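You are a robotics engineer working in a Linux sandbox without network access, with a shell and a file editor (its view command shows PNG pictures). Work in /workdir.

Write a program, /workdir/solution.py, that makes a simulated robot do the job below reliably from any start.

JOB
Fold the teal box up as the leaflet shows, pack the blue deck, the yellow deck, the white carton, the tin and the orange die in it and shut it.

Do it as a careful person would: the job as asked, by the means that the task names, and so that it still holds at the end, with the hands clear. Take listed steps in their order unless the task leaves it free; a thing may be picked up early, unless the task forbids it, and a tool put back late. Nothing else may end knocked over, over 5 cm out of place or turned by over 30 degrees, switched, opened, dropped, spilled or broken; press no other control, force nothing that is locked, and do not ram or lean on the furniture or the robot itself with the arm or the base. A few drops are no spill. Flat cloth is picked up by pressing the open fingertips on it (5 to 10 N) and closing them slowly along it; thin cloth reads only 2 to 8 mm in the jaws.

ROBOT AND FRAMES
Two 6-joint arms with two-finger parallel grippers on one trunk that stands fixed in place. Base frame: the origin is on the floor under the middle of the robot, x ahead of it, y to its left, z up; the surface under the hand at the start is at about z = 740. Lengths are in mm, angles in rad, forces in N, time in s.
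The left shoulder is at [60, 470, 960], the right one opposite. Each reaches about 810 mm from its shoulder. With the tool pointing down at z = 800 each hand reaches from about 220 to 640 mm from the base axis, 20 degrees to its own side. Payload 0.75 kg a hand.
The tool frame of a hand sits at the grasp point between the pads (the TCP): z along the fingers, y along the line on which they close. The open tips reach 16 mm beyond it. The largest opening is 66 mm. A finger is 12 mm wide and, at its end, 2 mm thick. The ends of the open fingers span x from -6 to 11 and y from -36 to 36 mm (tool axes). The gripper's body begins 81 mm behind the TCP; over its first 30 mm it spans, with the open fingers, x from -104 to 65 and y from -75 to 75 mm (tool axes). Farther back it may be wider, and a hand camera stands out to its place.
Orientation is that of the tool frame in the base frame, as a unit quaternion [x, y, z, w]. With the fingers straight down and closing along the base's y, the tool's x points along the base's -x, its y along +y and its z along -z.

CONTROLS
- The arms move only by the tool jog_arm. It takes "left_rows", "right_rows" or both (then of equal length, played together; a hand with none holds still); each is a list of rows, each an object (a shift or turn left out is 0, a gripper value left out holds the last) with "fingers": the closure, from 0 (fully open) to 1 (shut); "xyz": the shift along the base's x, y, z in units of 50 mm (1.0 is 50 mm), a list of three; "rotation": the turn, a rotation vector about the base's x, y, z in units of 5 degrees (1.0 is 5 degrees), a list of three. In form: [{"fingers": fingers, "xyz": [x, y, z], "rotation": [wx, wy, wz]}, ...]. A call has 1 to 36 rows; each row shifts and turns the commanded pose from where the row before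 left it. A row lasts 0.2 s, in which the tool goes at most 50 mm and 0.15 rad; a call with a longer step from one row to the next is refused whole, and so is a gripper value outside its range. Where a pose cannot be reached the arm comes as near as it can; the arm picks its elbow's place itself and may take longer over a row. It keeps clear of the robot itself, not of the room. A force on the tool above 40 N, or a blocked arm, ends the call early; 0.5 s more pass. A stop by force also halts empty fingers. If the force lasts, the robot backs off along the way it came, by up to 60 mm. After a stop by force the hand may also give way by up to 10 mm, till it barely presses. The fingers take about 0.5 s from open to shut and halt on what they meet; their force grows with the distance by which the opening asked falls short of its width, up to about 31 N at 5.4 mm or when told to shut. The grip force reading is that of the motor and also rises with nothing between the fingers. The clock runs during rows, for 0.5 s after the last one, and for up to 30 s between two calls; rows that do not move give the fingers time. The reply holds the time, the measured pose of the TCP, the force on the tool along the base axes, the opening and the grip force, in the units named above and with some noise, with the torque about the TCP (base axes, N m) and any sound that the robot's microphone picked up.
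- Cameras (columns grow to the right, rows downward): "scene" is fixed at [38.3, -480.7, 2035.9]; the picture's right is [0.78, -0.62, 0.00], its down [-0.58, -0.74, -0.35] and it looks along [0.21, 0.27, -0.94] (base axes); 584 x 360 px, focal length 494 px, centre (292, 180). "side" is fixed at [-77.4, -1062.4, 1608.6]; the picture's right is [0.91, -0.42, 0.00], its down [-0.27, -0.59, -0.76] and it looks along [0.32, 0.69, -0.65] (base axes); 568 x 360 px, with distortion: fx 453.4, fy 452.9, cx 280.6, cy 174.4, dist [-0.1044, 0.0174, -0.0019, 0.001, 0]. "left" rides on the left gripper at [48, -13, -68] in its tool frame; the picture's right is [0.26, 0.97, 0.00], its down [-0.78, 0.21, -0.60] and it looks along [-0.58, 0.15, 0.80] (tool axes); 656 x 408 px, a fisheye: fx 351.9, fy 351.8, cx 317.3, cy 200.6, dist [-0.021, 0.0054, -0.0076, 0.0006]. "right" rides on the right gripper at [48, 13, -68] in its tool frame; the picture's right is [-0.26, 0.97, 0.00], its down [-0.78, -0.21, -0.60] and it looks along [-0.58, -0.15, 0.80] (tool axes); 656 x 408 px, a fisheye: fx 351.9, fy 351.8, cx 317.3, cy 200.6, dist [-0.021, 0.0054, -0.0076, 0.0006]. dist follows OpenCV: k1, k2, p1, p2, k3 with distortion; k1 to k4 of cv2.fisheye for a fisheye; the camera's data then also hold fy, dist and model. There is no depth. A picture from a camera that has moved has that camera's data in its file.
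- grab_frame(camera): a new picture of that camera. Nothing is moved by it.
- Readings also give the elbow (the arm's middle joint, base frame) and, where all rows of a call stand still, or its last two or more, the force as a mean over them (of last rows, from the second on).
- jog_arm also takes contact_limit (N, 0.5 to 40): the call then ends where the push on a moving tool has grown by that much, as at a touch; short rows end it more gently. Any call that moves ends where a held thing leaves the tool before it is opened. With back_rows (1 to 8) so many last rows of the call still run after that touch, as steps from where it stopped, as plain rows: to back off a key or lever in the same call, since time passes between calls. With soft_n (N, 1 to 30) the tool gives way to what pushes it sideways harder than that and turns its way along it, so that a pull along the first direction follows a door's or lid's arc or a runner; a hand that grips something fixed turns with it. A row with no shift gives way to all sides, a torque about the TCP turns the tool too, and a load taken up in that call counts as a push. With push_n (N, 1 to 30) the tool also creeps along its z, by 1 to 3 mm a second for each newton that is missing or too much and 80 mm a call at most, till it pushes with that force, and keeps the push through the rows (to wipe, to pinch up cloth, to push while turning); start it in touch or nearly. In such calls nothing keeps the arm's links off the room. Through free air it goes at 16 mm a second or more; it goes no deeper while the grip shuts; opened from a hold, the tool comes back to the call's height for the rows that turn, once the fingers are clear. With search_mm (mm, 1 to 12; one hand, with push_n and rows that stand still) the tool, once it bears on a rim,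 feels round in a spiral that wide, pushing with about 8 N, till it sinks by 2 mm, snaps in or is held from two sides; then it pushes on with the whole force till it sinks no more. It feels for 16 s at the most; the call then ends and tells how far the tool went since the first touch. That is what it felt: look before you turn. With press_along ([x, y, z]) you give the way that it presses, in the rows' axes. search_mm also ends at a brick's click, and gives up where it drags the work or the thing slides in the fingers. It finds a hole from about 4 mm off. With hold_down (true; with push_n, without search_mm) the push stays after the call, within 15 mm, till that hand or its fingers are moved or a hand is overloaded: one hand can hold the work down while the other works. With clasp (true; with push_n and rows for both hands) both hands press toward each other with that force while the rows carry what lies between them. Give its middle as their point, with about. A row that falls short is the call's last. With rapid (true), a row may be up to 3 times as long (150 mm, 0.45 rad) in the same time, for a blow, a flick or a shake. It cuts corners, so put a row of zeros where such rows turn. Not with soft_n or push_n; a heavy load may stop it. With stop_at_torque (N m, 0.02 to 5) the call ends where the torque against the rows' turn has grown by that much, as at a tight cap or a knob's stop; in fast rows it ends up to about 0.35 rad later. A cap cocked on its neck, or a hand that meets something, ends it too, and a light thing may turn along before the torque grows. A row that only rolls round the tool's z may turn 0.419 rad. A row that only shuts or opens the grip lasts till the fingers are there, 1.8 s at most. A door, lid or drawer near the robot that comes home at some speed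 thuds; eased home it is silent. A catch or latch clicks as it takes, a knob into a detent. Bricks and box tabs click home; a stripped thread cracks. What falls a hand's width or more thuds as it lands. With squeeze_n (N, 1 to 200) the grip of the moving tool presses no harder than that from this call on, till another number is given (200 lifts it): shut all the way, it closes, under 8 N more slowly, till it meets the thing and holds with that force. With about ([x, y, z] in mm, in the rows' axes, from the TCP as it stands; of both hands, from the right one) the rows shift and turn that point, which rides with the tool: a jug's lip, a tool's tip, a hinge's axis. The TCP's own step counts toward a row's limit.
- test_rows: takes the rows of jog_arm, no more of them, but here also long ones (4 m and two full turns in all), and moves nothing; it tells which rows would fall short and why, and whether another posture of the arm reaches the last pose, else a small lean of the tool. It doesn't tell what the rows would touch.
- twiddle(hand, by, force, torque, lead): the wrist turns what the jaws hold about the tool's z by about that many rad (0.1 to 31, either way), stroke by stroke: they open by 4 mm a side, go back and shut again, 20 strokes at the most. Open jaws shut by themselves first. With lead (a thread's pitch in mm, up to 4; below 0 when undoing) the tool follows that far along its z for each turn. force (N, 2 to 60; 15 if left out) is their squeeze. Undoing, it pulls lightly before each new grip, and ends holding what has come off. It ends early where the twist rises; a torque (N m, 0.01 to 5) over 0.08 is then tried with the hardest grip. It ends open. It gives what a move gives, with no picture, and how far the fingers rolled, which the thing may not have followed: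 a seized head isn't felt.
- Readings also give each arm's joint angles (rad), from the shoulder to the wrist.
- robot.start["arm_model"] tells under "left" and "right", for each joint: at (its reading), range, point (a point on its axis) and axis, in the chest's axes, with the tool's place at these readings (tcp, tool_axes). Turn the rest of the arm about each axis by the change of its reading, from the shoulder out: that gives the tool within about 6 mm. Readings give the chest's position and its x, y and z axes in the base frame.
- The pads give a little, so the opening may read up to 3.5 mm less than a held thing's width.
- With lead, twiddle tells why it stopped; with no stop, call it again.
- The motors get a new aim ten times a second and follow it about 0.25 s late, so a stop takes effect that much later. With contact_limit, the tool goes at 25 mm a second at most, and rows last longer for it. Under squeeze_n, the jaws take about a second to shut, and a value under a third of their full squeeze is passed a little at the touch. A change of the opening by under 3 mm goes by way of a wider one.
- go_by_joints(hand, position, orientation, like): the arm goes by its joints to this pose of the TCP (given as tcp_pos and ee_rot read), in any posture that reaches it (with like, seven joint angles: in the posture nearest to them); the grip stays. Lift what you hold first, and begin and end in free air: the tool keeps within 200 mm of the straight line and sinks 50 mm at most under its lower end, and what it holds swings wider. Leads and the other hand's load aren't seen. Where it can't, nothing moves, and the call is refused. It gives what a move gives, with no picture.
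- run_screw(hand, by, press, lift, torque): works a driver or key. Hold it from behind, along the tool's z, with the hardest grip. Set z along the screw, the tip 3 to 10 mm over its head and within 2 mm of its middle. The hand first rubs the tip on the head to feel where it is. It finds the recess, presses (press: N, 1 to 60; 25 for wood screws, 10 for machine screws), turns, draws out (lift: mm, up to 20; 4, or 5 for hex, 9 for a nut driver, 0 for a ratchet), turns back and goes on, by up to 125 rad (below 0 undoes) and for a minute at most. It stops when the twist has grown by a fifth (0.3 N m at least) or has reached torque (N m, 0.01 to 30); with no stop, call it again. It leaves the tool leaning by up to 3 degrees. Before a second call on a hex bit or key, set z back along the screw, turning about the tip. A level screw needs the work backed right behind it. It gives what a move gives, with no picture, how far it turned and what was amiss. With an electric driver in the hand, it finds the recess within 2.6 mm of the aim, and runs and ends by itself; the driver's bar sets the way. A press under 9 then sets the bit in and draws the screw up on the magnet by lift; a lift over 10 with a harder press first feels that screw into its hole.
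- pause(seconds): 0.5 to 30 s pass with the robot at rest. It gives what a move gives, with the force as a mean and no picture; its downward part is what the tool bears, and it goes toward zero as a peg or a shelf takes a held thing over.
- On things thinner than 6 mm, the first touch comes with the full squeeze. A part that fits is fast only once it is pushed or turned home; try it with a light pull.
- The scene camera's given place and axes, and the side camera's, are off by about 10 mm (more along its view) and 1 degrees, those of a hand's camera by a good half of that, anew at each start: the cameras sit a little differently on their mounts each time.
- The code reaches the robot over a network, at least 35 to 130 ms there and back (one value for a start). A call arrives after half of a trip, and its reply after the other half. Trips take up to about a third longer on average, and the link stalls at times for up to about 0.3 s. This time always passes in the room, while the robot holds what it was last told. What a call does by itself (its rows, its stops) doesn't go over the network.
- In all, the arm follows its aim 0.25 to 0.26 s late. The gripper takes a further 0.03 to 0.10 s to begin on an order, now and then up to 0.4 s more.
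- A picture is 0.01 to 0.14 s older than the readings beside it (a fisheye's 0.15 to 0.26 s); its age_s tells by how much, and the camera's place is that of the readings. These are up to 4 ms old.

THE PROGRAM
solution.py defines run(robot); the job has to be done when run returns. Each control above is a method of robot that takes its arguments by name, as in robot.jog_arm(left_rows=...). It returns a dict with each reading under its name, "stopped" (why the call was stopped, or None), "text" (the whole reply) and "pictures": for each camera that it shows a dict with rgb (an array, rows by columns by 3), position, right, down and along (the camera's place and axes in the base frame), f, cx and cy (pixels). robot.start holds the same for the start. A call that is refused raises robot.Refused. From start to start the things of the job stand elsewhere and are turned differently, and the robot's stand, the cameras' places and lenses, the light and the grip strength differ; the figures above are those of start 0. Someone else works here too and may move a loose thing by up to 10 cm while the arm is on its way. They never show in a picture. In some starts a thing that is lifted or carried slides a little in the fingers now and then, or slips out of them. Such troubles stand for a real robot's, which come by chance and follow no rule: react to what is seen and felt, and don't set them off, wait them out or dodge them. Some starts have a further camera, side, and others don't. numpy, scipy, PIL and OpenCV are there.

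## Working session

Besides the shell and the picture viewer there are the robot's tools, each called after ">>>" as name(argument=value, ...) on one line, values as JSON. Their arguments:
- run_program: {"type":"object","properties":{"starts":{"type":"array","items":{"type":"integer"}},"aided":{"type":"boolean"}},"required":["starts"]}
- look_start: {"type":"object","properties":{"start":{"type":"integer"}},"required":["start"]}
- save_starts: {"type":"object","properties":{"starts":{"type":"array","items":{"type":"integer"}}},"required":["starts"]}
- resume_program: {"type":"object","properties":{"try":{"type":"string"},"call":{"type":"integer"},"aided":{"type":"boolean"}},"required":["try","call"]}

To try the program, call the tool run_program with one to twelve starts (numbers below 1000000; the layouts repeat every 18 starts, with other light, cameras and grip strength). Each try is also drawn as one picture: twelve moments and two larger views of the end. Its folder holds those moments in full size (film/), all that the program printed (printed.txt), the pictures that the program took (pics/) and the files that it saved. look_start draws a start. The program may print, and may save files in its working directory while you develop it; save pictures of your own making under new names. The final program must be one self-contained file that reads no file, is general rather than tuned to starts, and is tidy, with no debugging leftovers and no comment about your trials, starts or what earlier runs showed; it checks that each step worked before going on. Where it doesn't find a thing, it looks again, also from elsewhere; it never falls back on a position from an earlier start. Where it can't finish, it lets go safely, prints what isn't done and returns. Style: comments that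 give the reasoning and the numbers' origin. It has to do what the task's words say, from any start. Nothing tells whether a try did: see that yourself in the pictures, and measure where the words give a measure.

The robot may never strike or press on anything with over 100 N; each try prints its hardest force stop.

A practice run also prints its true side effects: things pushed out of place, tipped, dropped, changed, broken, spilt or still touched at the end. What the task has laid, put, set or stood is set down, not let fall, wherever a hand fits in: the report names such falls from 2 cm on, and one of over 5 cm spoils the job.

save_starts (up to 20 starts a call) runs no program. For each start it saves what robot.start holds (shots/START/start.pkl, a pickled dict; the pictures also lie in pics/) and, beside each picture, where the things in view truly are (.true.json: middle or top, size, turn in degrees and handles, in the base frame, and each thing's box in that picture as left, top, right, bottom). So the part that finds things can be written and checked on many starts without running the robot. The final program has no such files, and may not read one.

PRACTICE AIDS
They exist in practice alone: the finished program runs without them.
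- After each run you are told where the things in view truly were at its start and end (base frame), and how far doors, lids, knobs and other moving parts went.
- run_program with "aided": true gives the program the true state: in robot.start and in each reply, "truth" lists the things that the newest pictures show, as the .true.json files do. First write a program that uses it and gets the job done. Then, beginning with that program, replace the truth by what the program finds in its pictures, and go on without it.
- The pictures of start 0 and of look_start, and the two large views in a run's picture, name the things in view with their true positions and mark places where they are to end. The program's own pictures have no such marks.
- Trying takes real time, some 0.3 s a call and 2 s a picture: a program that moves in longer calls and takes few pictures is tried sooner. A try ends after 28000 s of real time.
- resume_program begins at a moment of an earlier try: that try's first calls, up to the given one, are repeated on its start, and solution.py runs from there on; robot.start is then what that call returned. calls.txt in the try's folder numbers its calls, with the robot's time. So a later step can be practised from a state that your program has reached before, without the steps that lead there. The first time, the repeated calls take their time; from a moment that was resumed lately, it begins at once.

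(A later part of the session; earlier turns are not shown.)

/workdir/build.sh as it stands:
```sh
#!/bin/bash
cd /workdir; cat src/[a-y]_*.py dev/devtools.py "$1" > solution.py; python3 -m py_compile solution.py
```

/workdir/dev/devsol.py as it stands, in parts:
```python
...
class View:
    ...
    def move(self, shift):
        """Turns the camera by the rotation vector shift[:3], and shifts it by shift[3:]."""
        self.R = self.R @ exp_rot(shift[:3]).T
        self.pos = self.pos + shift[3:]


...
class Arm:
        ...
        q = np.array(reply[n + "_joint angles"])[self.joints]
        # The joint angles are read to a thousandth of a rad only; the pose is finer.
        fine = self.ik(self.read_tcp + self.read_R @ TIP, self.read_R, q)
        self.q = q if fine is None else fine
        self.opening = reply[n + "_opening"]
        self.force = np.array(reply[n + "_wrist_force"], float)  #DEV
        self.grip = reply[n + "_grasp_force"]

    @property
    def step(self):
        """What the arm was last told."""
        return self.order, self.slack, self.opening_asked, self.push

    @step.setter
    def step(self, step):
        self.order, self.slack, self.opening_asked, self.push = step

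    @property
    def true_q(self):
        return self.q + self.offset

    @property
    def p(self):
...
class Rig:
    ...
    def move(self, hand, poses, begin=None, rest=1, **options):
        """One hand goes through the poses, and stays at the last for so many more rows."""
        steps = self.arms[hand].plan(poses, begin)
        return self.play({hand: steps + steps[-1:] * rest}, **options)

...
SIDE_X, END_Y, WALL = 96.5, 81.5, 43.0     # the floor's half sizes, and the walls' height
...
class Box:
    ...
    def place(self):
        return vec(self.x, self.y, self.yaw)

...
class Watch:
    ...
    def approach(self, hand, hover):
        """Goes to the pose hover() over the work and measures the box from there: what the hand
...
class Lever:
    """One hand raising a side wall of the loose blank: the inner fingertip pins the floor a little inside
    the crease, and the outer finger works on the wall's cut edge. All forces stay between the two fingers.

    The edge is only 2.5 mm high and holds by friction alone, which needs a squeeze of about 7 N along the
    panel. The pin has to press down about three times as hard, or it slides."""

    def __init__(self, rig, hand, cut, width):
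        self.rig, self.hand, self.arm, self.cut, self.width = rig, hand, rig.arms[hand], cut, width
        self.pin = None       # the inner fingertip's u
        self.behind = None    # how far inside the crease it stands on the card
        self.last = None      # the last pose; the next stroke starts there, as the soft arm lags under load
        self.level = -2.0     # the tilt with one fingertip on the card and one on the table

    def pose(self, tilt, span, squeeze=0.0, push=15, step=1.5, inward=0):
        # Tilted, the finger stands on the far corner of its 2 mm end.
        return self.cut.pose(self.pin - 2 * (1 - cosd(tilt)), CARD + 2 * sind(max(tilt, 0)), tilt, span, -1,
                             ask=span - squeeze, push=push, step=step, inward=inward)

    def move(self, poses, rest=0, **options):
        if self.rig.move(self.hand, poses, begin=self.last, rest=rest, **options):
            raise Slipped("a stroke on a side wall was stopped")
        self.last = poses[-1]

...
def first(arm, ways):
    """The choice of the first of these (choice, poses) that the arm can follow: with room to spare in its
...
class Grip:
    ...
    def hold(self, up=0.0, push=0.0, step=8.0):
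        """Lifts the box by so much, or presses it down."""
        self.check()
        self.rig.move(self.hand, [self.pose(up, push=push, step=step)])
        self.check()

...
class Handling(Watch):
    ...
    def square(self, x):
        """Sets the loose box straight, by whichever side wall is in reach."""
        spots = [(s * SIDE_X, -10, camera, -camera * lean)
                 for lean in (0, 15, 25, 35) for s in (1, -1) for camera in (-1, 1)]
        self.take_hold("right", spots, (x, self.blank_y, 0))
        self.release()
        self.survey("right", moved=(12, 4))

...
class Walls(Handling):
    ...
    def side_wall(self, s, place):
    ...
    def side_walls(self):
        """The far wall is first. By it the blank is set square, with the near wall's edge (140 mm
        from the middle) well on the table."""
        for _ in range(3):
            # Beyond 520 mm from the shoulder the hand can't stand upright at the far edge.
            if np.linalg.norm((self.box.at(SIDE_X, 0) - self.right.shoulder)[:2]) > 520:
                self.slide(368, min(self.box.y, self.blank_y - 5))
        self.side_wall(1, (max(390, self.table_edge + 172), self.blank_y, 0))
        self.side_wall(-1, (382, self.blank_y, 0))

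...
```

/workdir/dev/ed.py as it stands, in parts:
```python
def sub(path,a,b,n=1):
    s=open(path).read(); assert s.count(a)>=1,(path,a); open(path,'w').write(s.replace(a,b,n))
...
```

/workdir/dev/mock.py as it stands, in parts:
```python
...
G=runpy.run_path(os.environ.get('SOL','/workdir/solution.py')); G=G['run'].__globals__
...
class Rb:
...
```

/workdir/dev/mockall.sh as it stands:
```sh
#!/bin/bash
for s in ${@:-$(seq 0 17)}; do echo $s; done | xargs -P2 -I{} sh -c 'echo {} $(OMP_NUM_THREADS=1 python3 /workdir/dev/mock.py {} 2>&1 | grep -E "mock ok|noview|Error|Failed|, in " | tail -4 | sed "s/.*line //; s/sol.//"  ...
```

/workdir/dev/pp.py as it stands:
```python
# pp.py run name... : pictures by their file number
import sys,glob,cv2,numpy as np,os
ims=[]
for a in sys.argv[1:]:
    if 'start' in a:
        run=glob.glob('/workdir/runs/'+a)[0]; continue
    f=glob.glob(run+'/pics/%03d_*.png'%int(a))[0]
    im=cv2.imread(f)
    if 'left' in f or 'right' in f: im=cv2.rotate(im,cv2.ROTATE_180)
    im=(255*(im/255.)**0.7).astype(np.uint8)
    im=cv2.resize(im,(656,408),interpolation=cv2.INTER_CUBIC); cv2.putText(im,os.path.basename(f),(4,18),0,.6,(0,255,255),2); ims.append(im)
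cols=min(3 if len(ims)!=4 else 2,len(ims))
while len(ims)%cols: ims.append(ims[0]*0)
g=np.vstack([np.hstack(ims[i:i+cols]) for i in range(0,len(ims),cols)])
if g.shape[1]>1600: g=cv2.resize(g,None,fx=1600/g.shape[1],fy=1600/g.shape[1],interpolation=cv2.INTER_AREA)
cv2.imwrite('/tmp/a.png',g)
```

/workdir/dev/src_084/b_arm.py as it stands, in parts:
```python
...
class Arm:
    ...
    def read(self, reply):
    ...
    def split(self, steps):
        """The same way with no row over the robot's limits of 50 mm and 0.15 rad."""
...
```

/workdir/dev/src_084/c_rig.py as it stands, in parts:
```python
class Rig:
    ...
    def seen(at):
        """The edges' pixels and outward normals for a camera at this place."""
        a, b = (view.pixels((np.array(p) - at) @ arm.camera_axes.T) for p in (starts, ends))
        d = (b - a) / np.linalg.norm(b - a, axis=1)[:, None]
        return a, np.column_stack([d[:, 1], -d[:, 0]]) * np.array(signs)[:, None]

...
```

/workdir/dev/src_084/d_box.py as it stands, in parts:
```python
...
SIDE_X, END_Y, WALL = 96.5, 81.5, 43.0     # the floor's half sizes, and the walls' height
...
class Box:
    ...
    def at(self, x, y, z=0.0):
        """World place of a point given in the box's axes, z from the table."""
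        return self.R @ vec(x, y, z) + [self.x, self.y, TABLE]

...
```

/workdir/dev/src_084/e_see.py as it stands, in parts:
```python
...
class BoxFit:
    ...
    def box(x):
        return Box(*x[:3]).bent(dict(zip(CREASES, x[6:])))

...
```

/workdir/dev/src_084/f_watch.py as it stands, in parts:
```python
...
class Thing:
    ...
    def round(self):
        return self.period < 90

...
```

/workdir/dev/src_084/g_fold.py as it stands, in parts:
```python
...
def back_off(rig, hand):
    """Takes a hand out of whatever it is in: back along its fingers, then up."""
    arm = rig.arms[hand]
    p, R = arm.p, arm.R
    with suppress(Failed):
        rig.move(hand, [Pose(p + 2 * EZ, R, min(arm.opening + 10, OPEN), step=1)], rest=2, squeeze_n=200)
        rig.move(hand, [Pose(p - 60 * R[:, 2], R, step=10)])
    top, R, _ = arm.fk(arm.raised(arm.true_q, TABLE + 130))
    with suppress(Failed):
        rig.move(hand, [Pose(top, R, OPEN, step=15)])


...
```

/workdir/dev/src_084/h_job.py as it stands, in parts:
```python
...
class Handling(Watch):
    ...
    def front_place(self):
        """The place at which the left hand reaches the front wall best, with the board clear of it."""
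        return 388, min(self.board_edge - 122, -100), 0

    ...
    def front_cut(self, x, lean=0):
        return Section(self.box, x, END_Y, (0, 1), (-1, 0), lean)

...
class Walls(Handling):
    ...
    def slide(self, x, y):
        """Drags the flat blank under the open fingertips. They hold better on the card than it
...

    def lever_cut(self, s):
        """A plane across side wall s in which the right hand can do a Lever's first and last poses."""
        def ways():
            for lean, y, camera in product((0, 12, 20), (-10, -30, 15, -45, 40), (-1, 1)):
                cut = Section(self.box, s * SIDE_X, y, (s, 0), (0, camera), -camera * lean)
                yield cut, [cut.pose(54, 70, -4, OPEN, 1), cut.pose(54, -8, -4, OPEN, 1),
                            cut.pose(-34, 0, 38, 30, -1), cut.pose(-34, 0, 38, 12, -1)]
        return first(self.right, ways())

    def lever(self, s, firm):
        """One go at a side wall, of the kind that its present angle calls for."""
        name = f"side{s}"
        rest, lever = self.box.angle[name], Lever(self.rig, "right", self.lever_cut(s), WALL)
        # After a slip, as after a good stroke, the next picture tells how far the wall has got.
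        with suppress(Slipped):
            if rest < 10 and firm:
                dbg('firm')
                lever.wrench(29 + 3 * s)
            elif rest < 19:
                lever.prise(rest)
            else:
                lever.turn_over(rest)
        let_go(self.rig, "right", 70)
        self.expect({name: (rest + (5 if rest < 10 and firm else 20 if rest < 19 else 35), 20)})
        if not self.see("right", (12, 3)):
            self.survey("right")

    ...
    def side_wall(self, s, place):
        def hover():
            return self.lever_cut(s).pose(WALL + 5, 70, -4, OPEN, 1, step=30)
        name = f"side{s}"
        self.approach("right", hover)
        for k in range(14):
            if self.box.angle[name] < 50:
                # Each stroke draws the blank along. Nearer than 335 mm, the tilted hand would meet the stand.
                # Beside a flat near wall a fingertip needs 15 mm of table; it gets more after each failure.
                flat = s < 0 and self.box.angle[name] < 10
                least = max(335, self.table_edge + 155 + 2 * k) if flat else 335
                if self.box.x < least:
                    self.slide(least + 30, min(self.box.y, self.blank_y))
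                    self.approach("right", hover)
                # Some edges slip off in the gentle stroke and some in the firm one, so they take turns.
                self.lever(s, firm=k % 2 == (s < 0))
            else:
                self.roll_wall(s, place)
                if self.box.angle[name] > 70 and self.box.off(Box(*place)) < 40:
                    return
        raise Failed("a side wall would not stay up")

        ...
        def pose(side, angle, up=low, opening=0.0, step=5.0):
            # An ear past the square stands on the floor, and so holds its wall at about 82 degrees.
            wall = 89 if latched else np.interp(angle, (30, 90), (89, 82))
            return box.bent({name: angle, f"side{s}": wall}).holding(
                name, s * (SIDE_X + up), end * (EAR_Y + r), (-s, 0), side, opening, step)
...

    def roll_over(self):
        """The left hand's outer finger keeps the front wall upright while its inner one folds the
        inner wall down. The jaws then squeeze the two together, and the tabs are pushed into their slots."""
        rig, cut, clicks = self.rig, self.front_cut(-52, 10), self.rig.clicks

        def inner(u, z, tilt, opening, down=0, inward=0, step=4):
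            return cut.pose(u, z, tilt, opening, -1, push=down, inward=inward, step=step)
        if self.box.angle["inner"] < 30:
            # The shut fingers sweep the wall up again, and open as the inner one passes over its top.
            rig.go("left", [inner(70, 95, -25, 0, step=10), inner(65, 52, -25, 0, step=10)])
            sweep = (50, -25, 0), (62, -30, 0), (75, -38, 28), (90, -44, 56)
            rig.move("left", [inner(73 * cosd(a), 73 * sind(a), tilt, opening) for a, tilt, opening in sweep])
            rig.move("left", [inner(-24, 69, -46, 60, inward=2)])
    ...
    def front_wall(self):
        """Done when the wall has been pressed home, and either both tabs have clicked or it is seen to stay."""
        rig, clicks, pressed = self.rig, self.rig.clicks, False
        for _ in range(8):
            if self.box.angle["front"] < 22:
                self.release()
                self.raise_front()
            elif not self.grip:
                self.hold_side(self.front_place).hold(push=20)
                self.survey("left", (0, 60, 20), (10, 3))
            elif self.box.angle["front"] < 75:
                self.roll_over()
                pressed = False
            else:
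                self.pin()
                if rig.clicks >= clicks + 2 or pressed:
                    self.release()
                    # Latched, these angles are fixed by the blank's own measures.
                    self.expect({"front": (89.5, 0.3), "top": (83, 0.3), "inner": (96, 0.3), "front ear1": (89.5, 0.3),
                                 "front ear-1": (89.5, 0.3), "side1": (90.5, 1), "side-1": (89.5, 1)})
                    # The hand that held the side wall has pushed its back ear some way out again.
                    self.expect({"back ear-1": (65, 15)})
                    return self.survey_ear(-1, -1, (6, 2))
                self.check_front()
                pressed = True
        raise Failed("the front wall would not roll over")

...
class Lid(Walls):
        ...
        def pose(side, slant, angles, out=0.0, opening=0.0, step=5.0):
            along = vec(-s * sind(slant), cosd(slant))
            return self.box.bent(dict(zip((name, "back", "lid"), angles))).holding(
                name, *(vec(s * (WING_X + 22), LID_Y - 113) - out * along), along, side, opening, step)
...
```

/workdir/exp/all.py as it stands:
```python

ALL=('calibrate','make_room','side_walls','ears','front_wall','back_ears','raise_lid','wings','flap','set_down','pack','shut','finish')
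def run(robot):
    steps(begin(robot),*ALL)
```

```bash
cd /workdir; for d in runs/07[3-9]_start* runs/08[0-3]_start*; do n=${d##*start}; [ -f $d/trace.txt ] && echo "$((n%18)) $(grep -a 'front_wall' $d/trace.txt | head -1 | wc -c)"; done | sort -n | tr '\n' ';'; echo; for d in runs/083_start6130 runs/080_start5014 runs/076_start1162; do grep -a "front_wall" $d/trace.txt | cut -c1-1200; done
python3 - <<'E'
exec(open('/workdir/dev/ed.py').read())
sub(J,'''        """The place at which the left hand reaches the front wall best, with the board clear of it."""
        return 388, min(self.board_edge - 122, -100), 0''','''        """The place at which the left hand reaches the front wall best, with the board clear of it. The
        near wall stands 20 mm inside the table's edge, so that pressing it down can't tip the box."""
        return max(388, self.table_edge + SIDE_X + 20), min(self.board_edge - 122, -100), 0''')
sub(J,'''        for k in range(14):
            if self.box.angle[name] < 50:
                # Each stroke draws the blank along. Nearer than 335 mm, the tilted hand would meet the stand.
                # Beside a flat near wall a fingertip needs 15 mm of table; it gets more after each failure.
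                flat = s < 0 and self.box.angle[name] < 10
                least = max(335, self.table_edge + 155 + 2 * k) if flat else 335
                if self.box.x < least:
                    self.slide(least + 30, min(self.box.y, self.blank_y))
''','''        for k in range(22):
            if self.box.angle[name] < 50:
                # Each stroke draws the blank along. Nearer than 335 mm, the tilted hand would meet the stand;
                # far out, the blank would meet what else stands on the table.
                # Beside a flat near wall a fingertip needs 15 mm of table; it gets more after each failure.
                flat = s < 0 and self.box.angle[name] < 10
                least = max(335, self.table_edge + 155 + 2 * min(k, 13)) if flat else 335
                if self.box.x < least or (flat and self.box.x > max(least + 60, 450)):
                    self.slide(least + 30, min(self.box.y, self.blank_y))
''')
sub(J,'''    def roll_over(self):
        """The left hand's outer finger keeps the front wall upright while its inner one folds the
        inner wall down. The jaws then squeeze the two together, and the tabs are pushed into their slots."""
        rig, cut, clicks = self.rig, self.front_cut(-52, 10), self.rig.clicks
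''','''    def roll_over(self, spot, shift):
        """The left hand's outer finger keeps the front wall upright while its inner one folds the
        inner wall down. The jaws then squeeze the two together, and the tabs are pushed into their slots.
        The hand works at a spot along the wall, and so much (shift) farther out than the box is seen."""
        rig, cut, clicks = self.rig, self.front_cut(spot, 10), self.rig.clicks
        cut.origin = cut.at(shift, 0)
''')
sub(J,'''squeeze_n=200)
        self.check_front()

    def check_front(self):
        """Lets go of the front wall and looks whether it stays latched or springs out."""
        cut = self.front_cut(-52, 10)''','''squeeze_n=200)
        self.check_front(spot)

    def check_front(self, spot=-52):
        """Lets go of the front wall and looks whether it stays latched or springs out."""
        cut = self.front_cut(spot, 10)''')
sub(J,'''        rig, clicks, pressed = self.rig, self.rig.clicks, False
        for _ in range(8):
''','''        rig, clicks, pressed = self.rig, self.rig.clicks, False
        # The fingertips' place is known to a few mm only, so a go that has failed twice is varied by that much.
        goes = cycle(((-52, 0), (-52, 0), (-40, -3), (-40, 3), (-28, 0), (-46, -5), (-46, 5)))
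        for _ in range(12):
''')
sub(J,'''                self.roll_over()
''','''                self.roll_over(*next(goes))
''')
E
grep -n "itertools" src/*.py; grep -n "SIDE_X *[,=].*=\|^SIDE_X\|TAB" src/a_base.py src/d_box.py | head
```

```text
0 24;0 24;0 24;0 24;0 24;0 24;0 24;1 24;1 24;1 24;1 24;1 24;1 24;2 24;2 24;2 24;3 24;3 24;3 24;3 24;4 24;4 24;4 24;4 24;5 0;5 24;5 24;5 24;5 24;5 24;5 24;5 24;5 24;6 24;6 24;6 24;6 24;7 24;7 24;7 24;8 24;8 24;9 24;9 24;9 24;9 24;10 24;10 24;10 24;10 24;11 24;11 24;11 24;12 24;12 24;12 24;12 24;13 24;13 24;13 24;14 24;14 24;14 24;14 24;14 24;14 24;15 24;15 24;15 24;15 24;16 24;16 24;16 24;16 24;16 24;16 24;16 24;16 24;17 24;17 24;17 24;
== front_wall 244 t=654
== front_wall 223 t=620
== front_wall 234 t=699
src/a_base.py:16:from itertools import product
src/a_base.py:26:TABLE = 740.0     # its height, from the robot's description
src/d_box.py:6:MID = TABLE + CARD / 2
src/d_box.py:7:SIDE_X, END_Y, WALL = 96.5, 81.5, 43.0     # the floor's half sizes, and the walls' height
src/d_box.py:63:        return self.R @ vec(x, y, z) + [self.x, self.y, TABLE]
src/d_box.py:66:        return (np.asarray(p) - [self.x, self.y, TABLE]) @ self.R
```

```bash
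cd /workdir; sed -i 's/^from itertools import product/from itertools import cycle, product/' src/a_base.py; python3 - <<'E'
import glob,re
rows=[]
for d in sorted(glob.glob('runs/07[3-9]_start*')+glob.glob('runs/08[0-3]_start*')):
    try: t=open(d+'/trace.txt',errors='ignore').read()
    except: continue
    n=int(d.split('start')[1])
    m=re.findall(r'== (\w+) (\d+) t=(\d+)',t)
    dd={a:int(b) for a,b,c in m}
    names=[a for a,b,c in m]
    if 'front_wall' in dd:
        i=names.index('front_wall')
        rows.append((n%18,d[5:],[ (names[j],dd[names[j]]-dd[names[j-1]]) for j in (i-2,i-1,i,i+1) if j<len(names)]))
for r in sorted(rows): print(r[0],r[1],' '.join(f'{a[:5]}{b}' for a,b in r[2]))
t=open('runs/080_start5014/trace.txt',errors='ignore').read()
i=t.index('== ears'); print(t[i:i+2500])
E
```

```text
0 073_start36 side_109 ears45 front42 back_21
0 074_start180 side_80 ears40 front49 back_20
0 075_start900 side_87 ears47 front47 back_25
0 076_start1188 side_91 ears42 front47 back_21
0 078_start3006 side_89 ears45 front44 back_20
0 079_start3996 side_96 ears46 front43 back_20
0 080_start5004 side_82 ears46 front50 back_20
1 073_start19 side_118 ears40 front44 back_20
1 074_start721 side_100 ears40 front47 back_21
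1 075_start919 side_80 ears61 front48 back_22
1 078_start3007 side_93 ears54 front46 back_25
1 079_start3007 side_87 ears48 front51 back_38
1 080_start5005 side_79 ears45 front40 back_20
2 074_start218 side_88 ears42 front44 back_21
2 075_start218 side_90 ears39 front45 back_20
2 076_start1100 side_104 ears43 front48 back_24
3 074_start309 side_83 ears41 front40 back_22
3 075_start939 side_87 ears37 front44 back_21
3 078_start3009 side_87 ears44 front44 back_20
3 080_start5007 side_98 ears39 front45 back_21
4 073_start58 side_90 ears37 front44 back_19
4 076_start1174 side_115 ears42 front47 back_19
4 078_start3010 side_83 ears55 front42 back_21
4 083_start3010 side_117 ears46 front43 back_20
5 073_start131 side_78 ears37 front44 back_19
5 074_start23 side_87 ears49 front45 back_21
5 074_start401 side_97 ears54 front46 back_23
5 075_start131 side_119 ears43 front44 back_21
5 075_start23 side_113 ears38 front46 back_21
5 076_start1103 side_92 ears41 front41 back_20
5 079_start4019 side_168 ears44 front46 back_21
5 080_start5009 side_123 ears46 front50 back_21
6 073_start24 side_102 ears39 front47 back_21
6 074_start816 side_133 ears37 front47 back_20
6 075_start960 side_100 ears37 front50 back_20
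6 076_start1086 side_102 ears38 front52 back_20
7 073_start205 side_96 ears41 front45 back_24
7 075_start979 side_127 ears43 front44 back_21
7 079_start4039 side_91 ears46 front46 back_21
8 074_start260 side_87 ears49 front47 back_20
8 080_start5012 side_101 ears58 front46 back_20
9 074_start333 side_91 ears40 front44 back_22
9 075_start333 side_96 ears37 front41 back_19
9 076_start1215 side_86 ears60 front46 back_22
9 079_start4059 side_95 ears48 front47 back_20
10 073_start100 side_105 ears45 front44 back_20
10 076_start1162 side_118 ears41 front50 back_22
10 080_start5014 side_99 ears49 front50 back_23
10 083_start6130 side_118 ears49 front52 back_21
11 073_start47 side_94 ears37 front42 back_21
11 078_start2081 side_111 ears46 front48 back_21
11 079_start2081 side_120 ears52 front46 back_38
12 074_start444 side_82 ears48 front47 back_22
12 075_start1002 side_94 ears41 front45 back_23
12 076_start1236 side_100 ears37 front43 back_20
12 079_start4080 side_95 ears39 front48 back_20
13 074_start553 side_109 ears41 front40 back_21
13 078_start3001 side_135 ears51 front46 back_23
13 079_start4099 side_104 ears45 front49 back_24
14 073_start122 side_100 ears41 front50 back_19
14 075_start1022 side_94 ears38 front44 back_19
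14 076_start1130 side_84 ears46 front46 back_23
14 078_start3002 side_86 ears47 front51 back_20
14 079_start3002 side_93 ears40 front45 back_20
14 079_start4118 side_86 ears41 front43 back_20
15 073_start33 side_79 ears39 front45 back_20
15 076_start1113 side_80 ears52 front46 back_21
15 078_start3003 side_67 ears47 front53 back_21
15 080_start5019 side_86 ears50 front50 back_22
16 073_start52 side_86 ears41 front46 back_23
16 074_start610 side_109 ears42 front48 back_19
16 076_start1150 side_84 ears42 front47 back_21
16 078_start3004 side_91 ears50 front46 back_20
16 079_start4138 side_99 ears53 front43 back_22
16 080_start4138 side_90 ears47 front45 back_21
16 083_start4138 side_137 ears52 front56 back_22
16 083_start6208 side_123 ears41 front56 back_24
17 073_start71 side_91 ears40 front47 back_21
17 076_start1097 side_95 ears47 front46 back_22
17 079_start4157 side_94 ears46 front48 back_20
== ears 173 t=502
[179l -61,153,109 o66 SEE 0.96/994 dz-1 e8,5,0 | 393,-170,0 s-=88 ]
[189l -54,83,84 o66 F-2,5,0 | 386,-175,0 s-=78 F=60 T=8 I=6 fe+=79 ]
[193l -53,81,82 o41 SEE 0.81/1927 dz6 e5,6,-1 s--8 | 384,-109,0 t3 s-=92 fe-=89 F=74 fe+=84 ]
[195l -53,34,62 o32 F-3,7,5 | 384,-109,0 fe-=107 F=91 T=61 I=12 fe+=103 ]
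[197l -56,126,124 o66 SEE 0.98/2243 dz0 e6,4,0 s--5 | 384,-109,0 fe-=86 F=51 T=31 I=1 ]
  !! 202 row 17 (left): held thing left tool
  !! 203 row 3 (left): held thing left tool
  !! 204 row 1 (left): held thing left tool
[207l -52,82,0 o8 F3,-8,-6 | 385,-106,0 fe-=90 F=90 T=71 I=109 fe+=90 ]
[209l -52,82,0 o8 F-3,8,21 | 385,-105,0 T=75 I=105 ]
  !! 211  heard: click, click
[212l -51,82,0 o9 F-1,1,20 | 385,-106,0 T=81 I=100 ]
[215l -51,82,96 o66 SEE 0.94/1296 dz-0 e4,3,0 | 385,-106,0 ]
[219l -33,78,44 o0 F-4,4,21 | 386,-105,0 ]
[223r -33,-81,253 o66 SEE 0.89/1085 dz-3 e4,4,-1 | 386,-106,0 s+=89 ]
== front_wall 223 t=620
[232r -80,-43,23 o2 F6,4,-5 | 386,-107,0 s-=89 be-=154 ]
[235r -61,-80,253 o66 SEE 0.92/1288 dz-4 e5,6,-1 | 386,-107,0 be-=91 ]
[242r 78,-39,22 o2 F-8,-3,3 | 386,-109,-1 be+=154 ]
[245r -1,-81,251 o66 SEE 0.87/892 dz-1 e4,6,-1 | 386,-109,-1 ]
== back_ears 246 t=693
[253r -42,-302,112 o66 SEE 0.91/955 dz-2 e6,6,1 | 399,-106,0 ]
[262r -34,-10,185 o66 F-3,-4,0 | 397,-101,0 L=17 ]
[266r -40,-187,303 o66 SEE 0.89/1041 dz-2 e6,6,0 | 398,-107,0 ]
== raise_lid 266 t=749
[271r -42,-195,303 o66 SEE 0.92/1037 dz-2 e7,5,0 | 344,-105,0 ]
[279r 77,-114,155 o2 F2,2,0 | 345,-104,0 P=-5 L=9 w+=127 ]
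[283r -2,-193,301 o66 SEE 0.79/647 dz-2 e6,5,0 | 344,-104,0 P=-1 ]
crease 10.2 53/56 28/29   !! 291 row 6 (right): held thing left tool
[293r 63,-184,106 o29 F2,0,2 | 343,-102,0 L=4 ]
[297r -4,-189,304 o66 SEE 0.75/652 dz-2 e6,5,0 | 344,-107,0 ]
[302r -38,-190,300 o66 SEE 0.87/1022 dz-2 e7,4,-1 | 396,-105,0 B=38 ]
[309r -78,-113,157 o2 F2,2,-1 | 397,-105,0 w-=128 P=-6 ]
[313r -81,-191,305 o66 SEE 0.76/1158 dz-1 e8,4,0 B-5 | 396,-105,0 ]
crease 6.8 55/57   !! 317 row 16 (right): held thing left tool
15/26 [320r -64,-188,102 o15 F1,2,1 | 396,-105,0 w-=160 P=1 ]
[324r -81,-194,300 o66 SEE 0.77/1323 dz-1 e7,3,0 | 397,-104,0 ]
== wings 324 t=925
[329r 1,-241,103 o2 F-3,-1,1 | 398,-103,0 P=104 w+=85 ]
[333r -42,-190,306 o66 SEE 0.87/1281 dz-2 e7,5,0 B-7 | 397,-107,0 ]
== flap 333 t=955
[339l -21,64,248 o66 SEE 0.90/1128 dz-3 e8,6,1 P-11 L+11 | 345,-64,0 w-=92 P=56 ]
== set_down 339 t=970
pick 2
<blue 0.64 243,269,-87 e0,7,1 > left 20 w52 [350l 2,-18,62
```

```bash
cd /workdir; ls runs/084_start7107/pics | grep png | tr '\n' ' '; python3 dev/pp.py 084_start7107 $(ls runs/084_start7107/pics | grep right.png | sed 's/_.*//' | awk '$1>230 && $1<560' | awk 'NR%2==0' | head -12 | sed 's/^0*//')
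```

```text
000_left.png 000_right.png 000_scene.png 000_side.png 004_scene.png 007_left.png 010_left.png 012_left.png 015_left.png 019_right.png 022_right.png 024_right.png 027_right.png 030_right.png 032_scene.png 033_scene.png 035_right.png 050_right.png 064_right.png 079_right.png 081_right.png 089_right.png 092_right.png 103_right.png 116_right.png 127_right.png 141_right.png 156_right.png 169_right.png 171_right.png 177_right.png 179_right.png 188_right.png 197_right.png 199_right.png 207_right.png 209_right.png 218_right.png 220_right.png 228_right.png 230_right.png 239_right.png 248_right.png 251_right.png 265_right.png 280_right.png 295_right.png 304_right.png 319_right.png 334_right.png 350_right.png 363_right.png 377_right.png 389_right.png 402_right.png 416_right.png 430_right.png 439_right.png 444_right.png 446_right.png 452_right.png 454_right.png 463_right.png 465_right.png 477_right.png 490_right.png 500_right.png 512_right.png 526_right.png 539_right.png 555_right.png 566_right.png 579_right.png 592_right.png 605_right.png 618_right.png 630_right.png 646_right.png 651_right.png 654_right.png 660_right.png 662_right.png 670_right.png 672_right.png 685_right.png 701_right.png 713_right.png 729_right.png 741_right.png 754_right.png 767_right.png 782_right.png 795_right.png 807_right.png 817_right.png 825_right.png 834_right.png 843_right.png 844_scene.png 846_right.png 
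```

View /tmp/a.png

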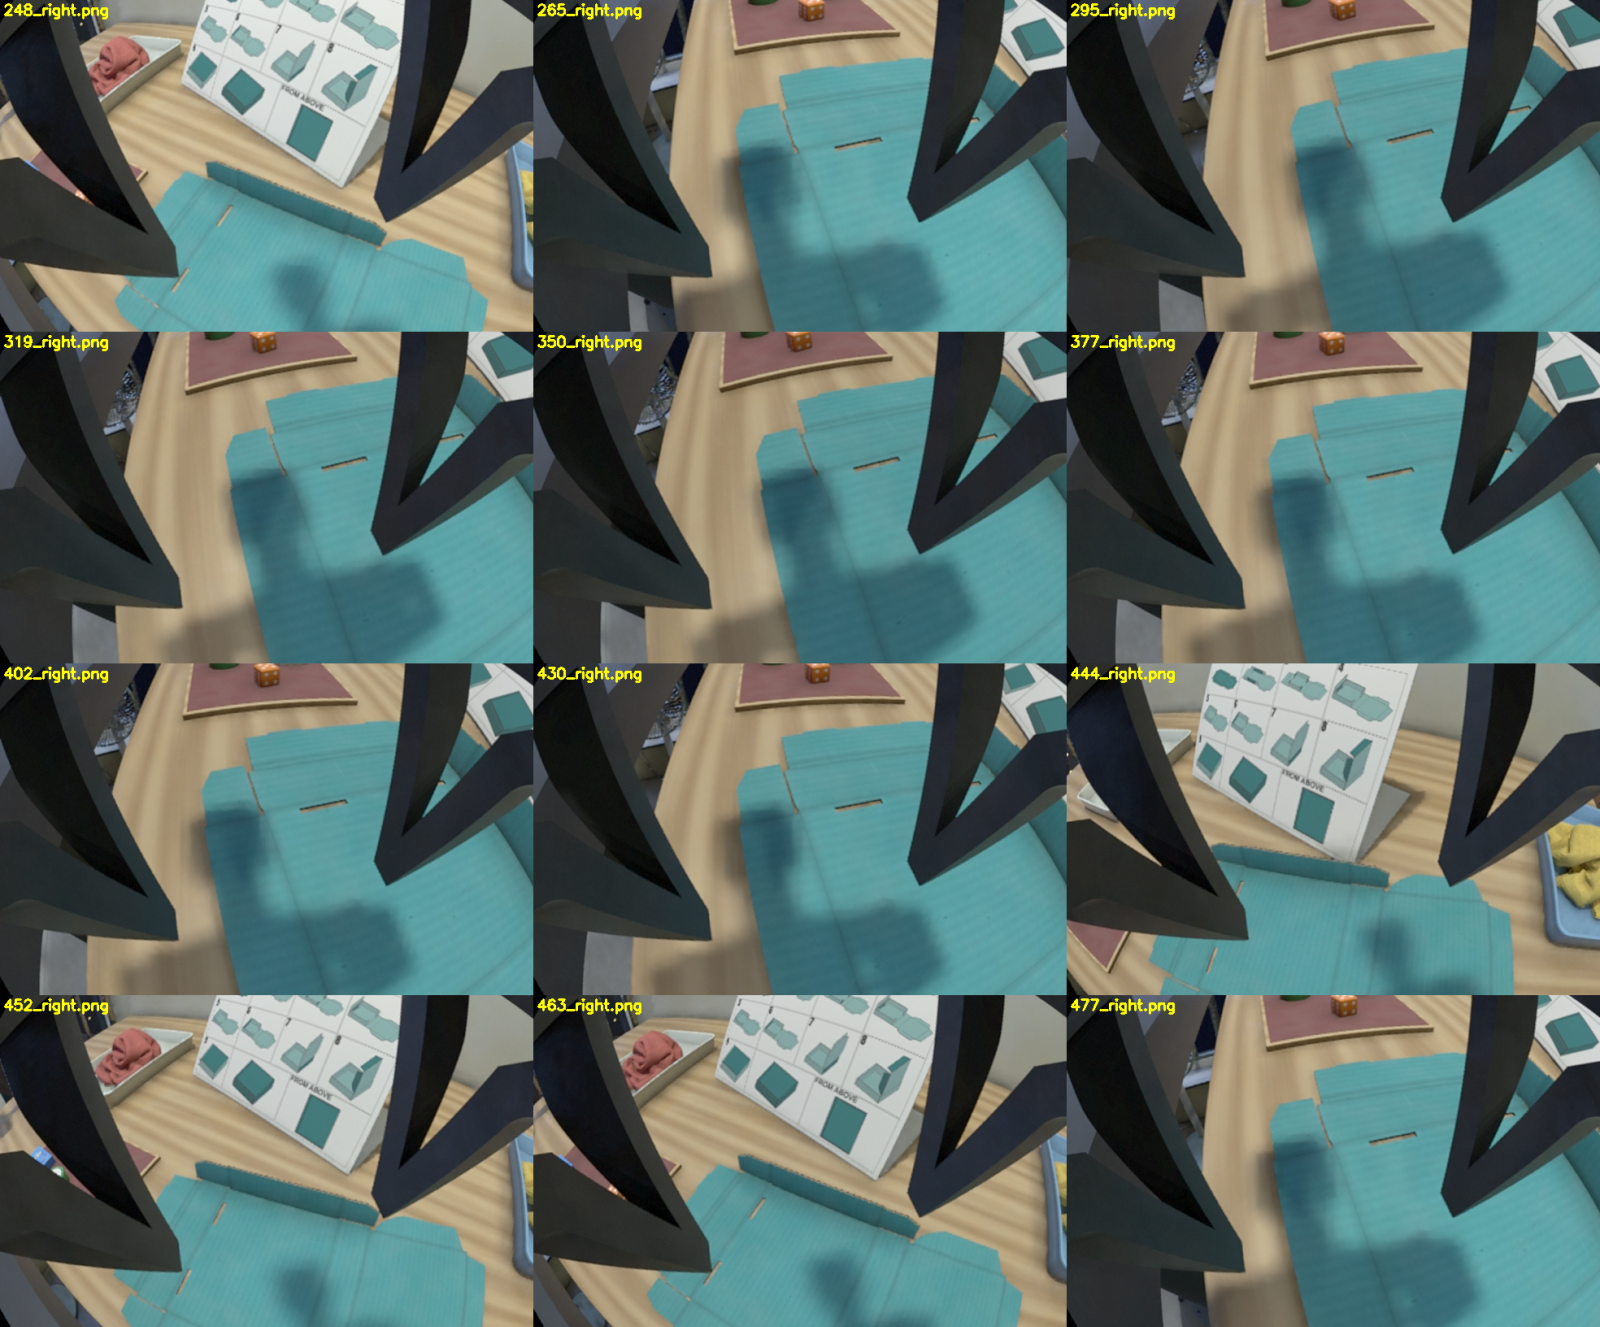

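```bash
cd /workdir; python3 - <<'E'
import glob,re,numpy as np,pickle
rows=[]
for d in sorted(glob.glob('runs/07[3-9]_start*')+glob.glob('runs/08[0-3]_start*')):
    try: t=open(d+'/trace.txt',errors='ignore').read()
    except: continue
    if '== side_walls' not in t: continue
    s=t[:t.index('== side_walls')]
    seats=re.findall(r'\.(\d+)/(\d+) b(-?\d+)/(\d+)',s)
    rocks=re.findall(r'r(\d+):(-?\d+)/(\d+)',s)
    rows.append((len(seats)+s.count('firm'),d[5:],s.count('firm'),' '.join('%s/%s,b%s/%s'%x for x in seats)[:90],[int(g) for a,b,g in rocks][:14]))
rows.sort()
for r in rows[:6]+rows[-14:]: print(*r)
print(np.bincount([r[0] for r in rows]))
t=open('runs/079_start4019/trace.txt',errors='ignore').read()
i=t.index('== make_room'); print(t[i:t.index('== side_walls')][:3500])
E
grep -n "squeeze" src/c_rig.py src/b_arm.py
```

```text
2 074_start444 1 13/5,b10/5 [5, 6, 6, 0, 5, 6, 4, 0]
2 076_start1097 1 11/4,b10/9 [6, 5, 7, 5, 5, 6, 6, 7, 0]
2 076_start1130 1 10/4,b11/5 [6, 6, 6, 1, 7, 5, 6, 6, 0]
2 076_start1150 1 12/4,b10/7 [5, 6, 6, 0, 4, 5, 5, 5, 0]
2 078_start3002 1 9/3,b11/9 [5, 6, 5, 5, 6, 6, 6, 0]
2 078_start3003 1 12/0,b8/8 [6, 9, 8, 0, 5, 5, 5, 7, 0]
3 083_start6130 2 12/3,b10/7 [6, 5, 5, 0, 4, 5, 5, 0]
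3 083_start6208 1 11/5,b10/7 5/3,b14/7 [6, 5, 6, 6, 5, 0, 0, 6, 6, 3, 0, 0]
4 073_start100 2 13/0,b1/0 12/4,b9/7 [6, 6, 6, 0, 5, 6, 6, 6, 0]
4 073_start19 2 11/3,b7/3 5/3,b13/7 [5, 6, 5, 10, 2, 0, 4, 5, 8, 6, 0]
4 074_start816 2 10/4,b11/7 11/4,b10/9 [5, 6, 6, 5, 2, 0, 0, 9, 5, 4, 0]
4 076_start1100 2 12/2,b11/6 13/3,b9/8 [5, 7, 6, 6, 3, 6, 7, 6, 0]
4 078_start3001 2 11/3,b11/7 13/4,b8/7 [6, 7, 6, 5, 0, 7, 8, 4, 5, 0]
4 078_start3007 2 7/6,b7/0 12/7,b10/5 [5, 7, 4, 0, 5, 7, 7, 0]
4 079_start2081 2 11/3,b4/0 9/4,b12/8 [5, 7, 5, 0, 6, 4, 5, 7, 0]
5 074_start553 2 10/4,b5/0 12/4,b9/7 12/3,b11/8 [6, 4, 8, 6, 0, 5, 6, 7, 5, 0]
5 076_start1174 2 11/3,b11/8 3/3,b10/0 12/3,b10/7 [6, 5, 5, 7, 0, 5, 5, 7, 5, 0]
5 080_start5009 2 13/4,b6/0 13/3,b9/7 13/5,b9/5 [4, 7, 6, 7, 0, 0, 0, 4, 8, 5, 7, 0]
5 083_start4138 2 12/4,b4/0 10/4,b11/7 12/3,b10/6 [5, 6, 4, 6, 0, 5, 6, 8, 6, 0]
9 079_start4019 4 12/2,b3/0 13/4,b3/0 13/3,b3/0 13/2,b8/6 12/6,b10/7 [6, 5, 7, 8, 5, 0, 5, 6, 4, 5, 0]
[ 0  0 10 59  7  4  0  0  0  1]
== make_room 34 t=83
[36r 115,42,72 o66 SEE 0.93/684 dz-1 e0,0,0 | 367,-314,2 ]
firm .14/0 .14/2   !! 45 row 2 (right): force on tool passed its limit at 40 N (readings are fr
[47r 113,38,70 o66 SEE 0.97/685 dz-1 e-1,0,0 | 373,-313,2 ]
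.17/0 .16/0 .15/4 .12/2 b3/0 [59r 120,41,76 o66 SEE 1.00/538 dz-1 e0,1,0 | 368,-314,1 ]
firm .18/0 .15/5 .11/2 [69r 118,39,74 o64 SEE 1.00/494 dz-1 e0,2,0 | 357,-315,0 ]
.16/0 .13/4 b3/0 [77r 120,37,74 o66 SEE 1.00/463 dz-1 e0,3,0 | 355,-313,-2 ]
firm .12/0 [85r 129,15,75 o66 SEE 0.98/442 dz-1 e0,2,0 | 338,-314,-2 ]
.15/6 .13/3 b3/0 [95r 120,13,77 o66 SEE 0.98/448 dz-1 e1,2,0 | 332,-315,-3 ]
[97r -5,-38,67 o66 SEE 0.93/1028 dz-1 e1,-2,1 | 332,-315,-3 ]
[103r -56,-44,243 o66 SEE 1.00/884 dz1 e0,-2,-1 | 380,-306,-3 ]
[105r 111,14,69 o66 SEE 0.99/662 dz-1 e0,0,0 | 380,-306,-3 ]
firm .15/6 .15/4 .11/2 [117r 123,10,76 o66 SEE 1.00/458 dz-1 e1,3,0 | 363,-308,-5 s+=8 ]
.16/1 .13/2 b8/6 r39:-1/6 r44:-4/5 [130r 126,-10,76 o66 SEE 1.00/448 dz-1 e1,2,0 | 347,-309,-6 s+=20 ]
meet-2 r51:0/7 r86:-5/8 [142r 130,-7,76 o64 SEE 1.00/441 dz-0 e1,0,0 | 322,-308,-6 s+=32 ]
[144r 2,-37,71 o64 SEE 0.99/836 dz-1 e0,-2,1 | 322,-308,-6 ]
[151r -52,-47,244 o66 SEE 1.00/831 dz0 e-1,-2,0 | 381,-303,-7 ]
[153r 108,-13,67 o66 SEE 0.99/688 dz-1 e0,-1,1 | 381,-303,-7 ]
meet-2 r64:-4/5 r96:-9/0 [162r 107,-11,77 o66 SEE 1.00/544 dz-0 e0,-1,-1 | 377,-302,-6 s+=74 ]
[171r -45,-44,242 o66 SEE 1.00/854 dz-0 e-1,-2,0 | 402,-196,1 s+=82 ]
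[173r -112,-7,70 o66 SEE 0.99/695 dz-0 e0,-2,0 | 402,-196,1 ]
.12/6 b10/7 r41:-1/5 r50:-0/6 r56:0/4 [186r -118,-11,78 o65 SEE 1.00/612 dz0 e-1,-2,0 | 413,-193,1 s-=22 ]
meet-2 r53:1/5 r89:-6/0 [194r -109,-8,77 o66 SEE 1.00/674 dz-0 e0,-1,0 | 421,-192,1 s-=70 ]
[202r -41,-48,243 o66 SEE 1.00/881 dz0 e0,-3,0 | 383,-191,1 s-=81 ]
```

```bash
cd /workdir; python3 - <<'E'
exec(open('/workdir/dev/ed.py').read())
sub(G,'''    panel. The pin has to press down about three times as hard, or it slides."""

    def __init__(self, rig, hand, cut, width):
        self.rig, self.hand, self.arm, self.cut, self.width = rig, hand, rig.arms[hand], cut, width
''','''    panel. The pin has to press down about three times as hard, or it slides."""

    def __init__(self, rig, hand, cut, width, vigour):
        self.rig, self.hand, self.arm, self.cut, self.width = rig, hand, rig.arms[hand], cut, width
        self.vigour = vigour  # a factor on every squeeze
''')
sub(G,'''    def move(self, poses, rest=0, **options):
        if self.rig.move(''','''    def move(self, poses, rest=0, squeeze_n=None):
        options = {"squeeze_n": squeeze_n * self.vigour} if squeeze_n else {}
        if self.rig.move(''')
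sub(J,'''    def lever_cut(self, s):
''','''    def lever_cut(self, s, cant=0):
''')
sub(J,'''(s, 0), (0, camera), -camera * lean)
                yield cut, [cut.pose(54, 70''','''(s, 0), (0, camera), cant - camera * lean)
                yield cut, [cut.pose(54, 70''')
sub(J,'''    def lever(self, s, firm):
        """One go at a side wall, of the kind that its present angle calls for."""
        name = f"side{s}"
        rest, lever = self.box.angle[name], Lever(self.rig, "right", self.lever_cut(s), WALL)
''','''    def lever(self, s, k):
        """Go number k at a side wall, of the kind that its present angle calls for."""
        name = f"side{s}"
        # Some edges slip off in the gentle stroke and some in the firm one, so they take turns.
        rest, firm = self.box.angle[name], k % 2 == (s < 0)
        # The hand's true lean is known to a few degrees and its squeeze to about a third. Where
        # both kinds of stroke have failed twice, these are varied by that much.
        cant, vigour = ((0, 1), (0, 1), (4, 1), (-4, 1), (0, 1.35), (0, 0.75))[k // 2 % 6 if rest < 19 else 0]
        lever = Lever(self.rig, "right", self.lever_cut(s, cant), WALL, vigour)
''')
sub(J,'''                # Some edges slip off in the gentle stroke and some in the firm one, so they take turns.
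                self.lever(s, firm=k % 2 == (s < 0))
''','''                self.lever(s, k)
''')
sub(J,'''                if self.box.x < least or (flat and self.box.x > max(least + 60, 450)):
                    self.slide(least + 30, min(self.box.y, self.blank_y))
''','''                if self.box.x < least:
                    self.slide(least + 30, min(self.box.y, self.blank_y))
                    self.approach("right", hover)
                elif s < 0 and self.box.x > place[0] + 65:
                    self.slide(place[0], min(self.box.y, self.blank_y))
''')
sub(J,'''        # The fingertips' place is known to a few mm only, so a go that has failed twice is varied by that much.
        goes = cycle(((-52, 0), (-52, 0), (-40, -3), (-40, 3), (-28, 0), (-46, -5), (-46, 5)))
''','''        # The hands' poses are known to a few mm and degrees, so a failed go is varied by that much: the
        # left hand's spot and shift, and the angle of the held side wall, whose ear rises as it leans out.
        goes = cycle(((-52, 0, 89), (-52, 0, 85), (-40, -3, 85), (-40, 3, 85), (-30, 0, 82), (-46, -4, 92),
                      (-46, 4, 89)))
''')
sub(J,'''                self.roll_over(*next(goes))
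''','''                spot, shift, wall = next(goes)
                if wall != self.grip.wall:
                    self.grip.wall = wall
                    self.grip.hold(push=20)
                self.roll_over(spot, shift)
''')
E
sed -n '/    def side_wall(self/,/    def side_walls/p' src/h_job.py; sed -n 50,100p dev/mock.py; grep -n "lever\|roll_over\|Lever" exp/all.py; ./build.sh exp/all.py; cp solution.py dev/devsol.py; time dev/mockall.sh 4 10 16 15 0 5
```

```text
    def side_wall(self, s, place):
        def hover():
            return self.lever_cut(s).pose(WALL + 5, 70, -4, OPEN, 1, step=30)
        name = f"side{s}"
        self.approach("right", hover)
        for k in range(22):
            if self.box.angle[name] < 50:
                # Each stroke draws the blank along. Nearer than 335 mm, the tilted hand would meet the stand;
                # far out, the blank would meet what else stands on the table.
                # Beside a flat near wall a fingertip needs 15 mm of table; it gets more after each failure.
                flat = s < 0 and self.box.angle[name] < 10
                least = max(335, self.table_edge + 155 + 2 * min(k, 13)) if flat else 335
                if self.box.x < least:
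                    self.slide(least + 30, min(self.box.y, self.blank_y))
                    self.approach("right", hover)
                elif s < 0 and self.box.x > place[0] + 65:
                    self.slide(place[0], min(self.box.y, self.blank_y))
                    self.approach("right", hover)
                self.lever(s, k)
            else:
                self.roll_wall(s, place)
                if self.box.angle[name] > 70 and self.box.off(Box(*place)) < 40:
                    return
        raise Failed("a side wall would not stay up")

    def side_walls(self):
W.calibrate=cal; W.see=see; W.locate=lambda *a,**k:True
vp=W.viewpoints
def vp2(j,h,t,d=330):
    r=list(vp(j,h,t,d))
    if not r: print('noview',h,t.round(),end=' ')
    return r
W.viewpoints=vp2
G['run'](Rb()); print('mock ok',SUM[0],'%.3f'%SUM[1])
0 mock ok 3937 4730.970
4 1200, in approach 1800, in hover 1749, in lever_cut 1467, in first
5 mock ok 4693 5751.032
10 1200, in approach 1800, in hover 1749, in lever_cut 1467, in first
15 mock ok 3925 4667.911
16 1200, in approach 1800, in hover 1749, in lever_cut 1467, in first
real	0m24.888s
user	0m40.617s
sys	0m0.400s
```

```bash
cd /workdir; OMP_NUM_THREADS=1 python3 dev/mock.py 10 2>&1 | grep -v "^\[" | tail -30 | cut -c1-200; grep -a "RETRY" /tmp/mock/trace.txt | cut -c1-200 | head; python3 - <<'E'
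exec(open('/workdir/dev/ed.py').read())
sub(J,'''                if self.box.x < least:
                    self.slide(least + 30, min(self.box.y, self.blank_y))
                    self.approach("right", hover)
                elif s < 0 and self.box.x > place[0] + 65:
                    self.slide(place[0], min(self.box.y, self.blank_y))
''','''                if self.box.x < least or (s < 0 and self.box.x > self.blank_x + 60):
                    self.slide(least + 30 if self.box.x < least else self.blank_x + 10, min(self.box.y, self.blank_y))
''')
sub(J,'''    @property
    def blank_y(self):''','''    @property
    def blank_x(self):
        """The place for the blank, with the flat near wall's edge (140 mm from the middle) well on the table."""
        return max(390, self.table_edge + 172)

    @property
    def blank_y(self):''')
sub(J,'''        """The far wall is first. By it the blank is set square, with the near wall's edge (140 mm
        from the middle) well on the table."""''','''        """The far wall is first. By it the blank is set square."""''')
sub(J,'''self.side_wall(1, (max(390, self.table_edge + 172), self.blank_y, 0))''','''self.side_wall(1, (self.blank_x, self.blank_y, 0))''')
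E
./build.sh exp/all.py; cp solution.py dev/devsol.py; dev/mockall.sh 4 10 16 15
```

```text
Traceback (most recent call last):
  File "/workdir/dev/mock.py", line 57, in <module>
    G['run'](Rb()); print('mock ok',SUM[0],'%.3f'%SUM[1])
    ~~~~~~~~^^^^^^
  File "/workdir/solution.py", line 2631, in run
    steps(begin(robot),*ALL)
    ~~~~~^^^^^^^^^^^^^^^^^^^
  File "/workdir/solution.py", line 2620, in steps
    if 'MOCK' in globals(): getattr(job,n)()
                            ~~~~~~~~~~~~~~^^
  File "/workdir/solution.py", line 1831, in side_walls
    self.side_wall(-1, (382, self.blank_y, 0))
    ~~~~~~~~~~~~~~^^^^^^^^^^^^^^^^^^^^^^^^^^^^
  File "/workdir/solution.py", line 1815, in side_wall
    self.approach("right", hover)
    ~~~~~~~~~~~~~^^^^^^^^^^^^^^^^
  File "/workdir/solution.py", line 1200, in approach
    self.go(hand, [hover()])
                   ~~~~~^^
  File "/workdir/solution.py", line 1800, in hover
    return self.lever_cut(s).pose(WALL + 5, 70, -4, OPEN, 1, step=30)
           ~~~~~~~~~~~~~~^^^
  File "/workdir/solution.py", line 1749, in lever_cut
    return first(self.right, ways())
  File "/workdir/solution.py", line 1467, in first
    raise OutOfReach(f"the {arm.name} hand can't reach its work")
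sol.OutOfReach: the right hand can't reach its work
4 mock ok 4083 4915.244
10 mock ok 4050 4862.452
15 mock ok 3925 4667.911
16 mock ok 4068 4892.234
```

```bash
cd /workdir; python3 - <<'E'
t=open('dev/mock.py').read()
inj='''
J=G['Walls']; lv=J.lever; ro=J.roll_over; sl=J.slide; N={'r':0}
def lever(j,s,k):
    n=f'side{s}'; a=j.box.angle[n]; lv(j,s,k)
    if k<13: j.box.angle[n]=a; j.box.x-=s*9
def roll(j,*a):
    ro(j,*a); N['r']+=1
    if N['r']<8: j.box.angle.update(front=50,top=25,inner=70)
def slide(j,x,y):
    print('slide',round(j.box.x),'->',round(x),round(y),file=sys.stderr,end='; '); sl(j,x,y)
J.lever=lever; J.roll_over=roll; J.slide=slide
class Done(BaseException): pass
def stop(j): print('mock ok',file=sys.stderr); os._exit(0)
G['Lid'].wings=stop
'''
open('dev/mock2.py','w').write(t.replace("G['run'](Rb())",inj+"G['run'](Rb())"))
E
for s in 10 15 5 0; do echo $s; done | xargs -P2 -I{} sh -c 'echo {} $(OMP_NUM_THREADS=1 python3 /workdir/dev/mock2.py {} 2>&1 >/dev/null | grep -E "slide|mock ok|Error|Failed|Reach|, in " | sed "s/.*line //" | tr "\n" " " | cut -c1-600)'
```

```text
15 slide 330 -> 365 -189; slide 329 -> 365 -189; slide 329 -> 365 -189; slide 453 -> 400 -175; slide 454 -> 400 -175; mock ok
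10 slide 450 -> 368 -180; slide 332 -> 365 -180; slide 329 -> 365 -180; slide 329 -> 365 -180; slide 521 -> 468 -175; slide 522 -> 468 -175; mock ok
0 slide 333 -> 365 -231; slide 329 -> 365 -231; slide 329 -> 365 -231; slide 467 -> 414 -213; slide 468 -> 414 -213; mock ok
5 slide 332 -> 365 -314; slide 329 -> 365 -314; slide 329 -> 365 -314; slide 461 -> 408 -203; slide 462 -> 408 -203; mock ok
```

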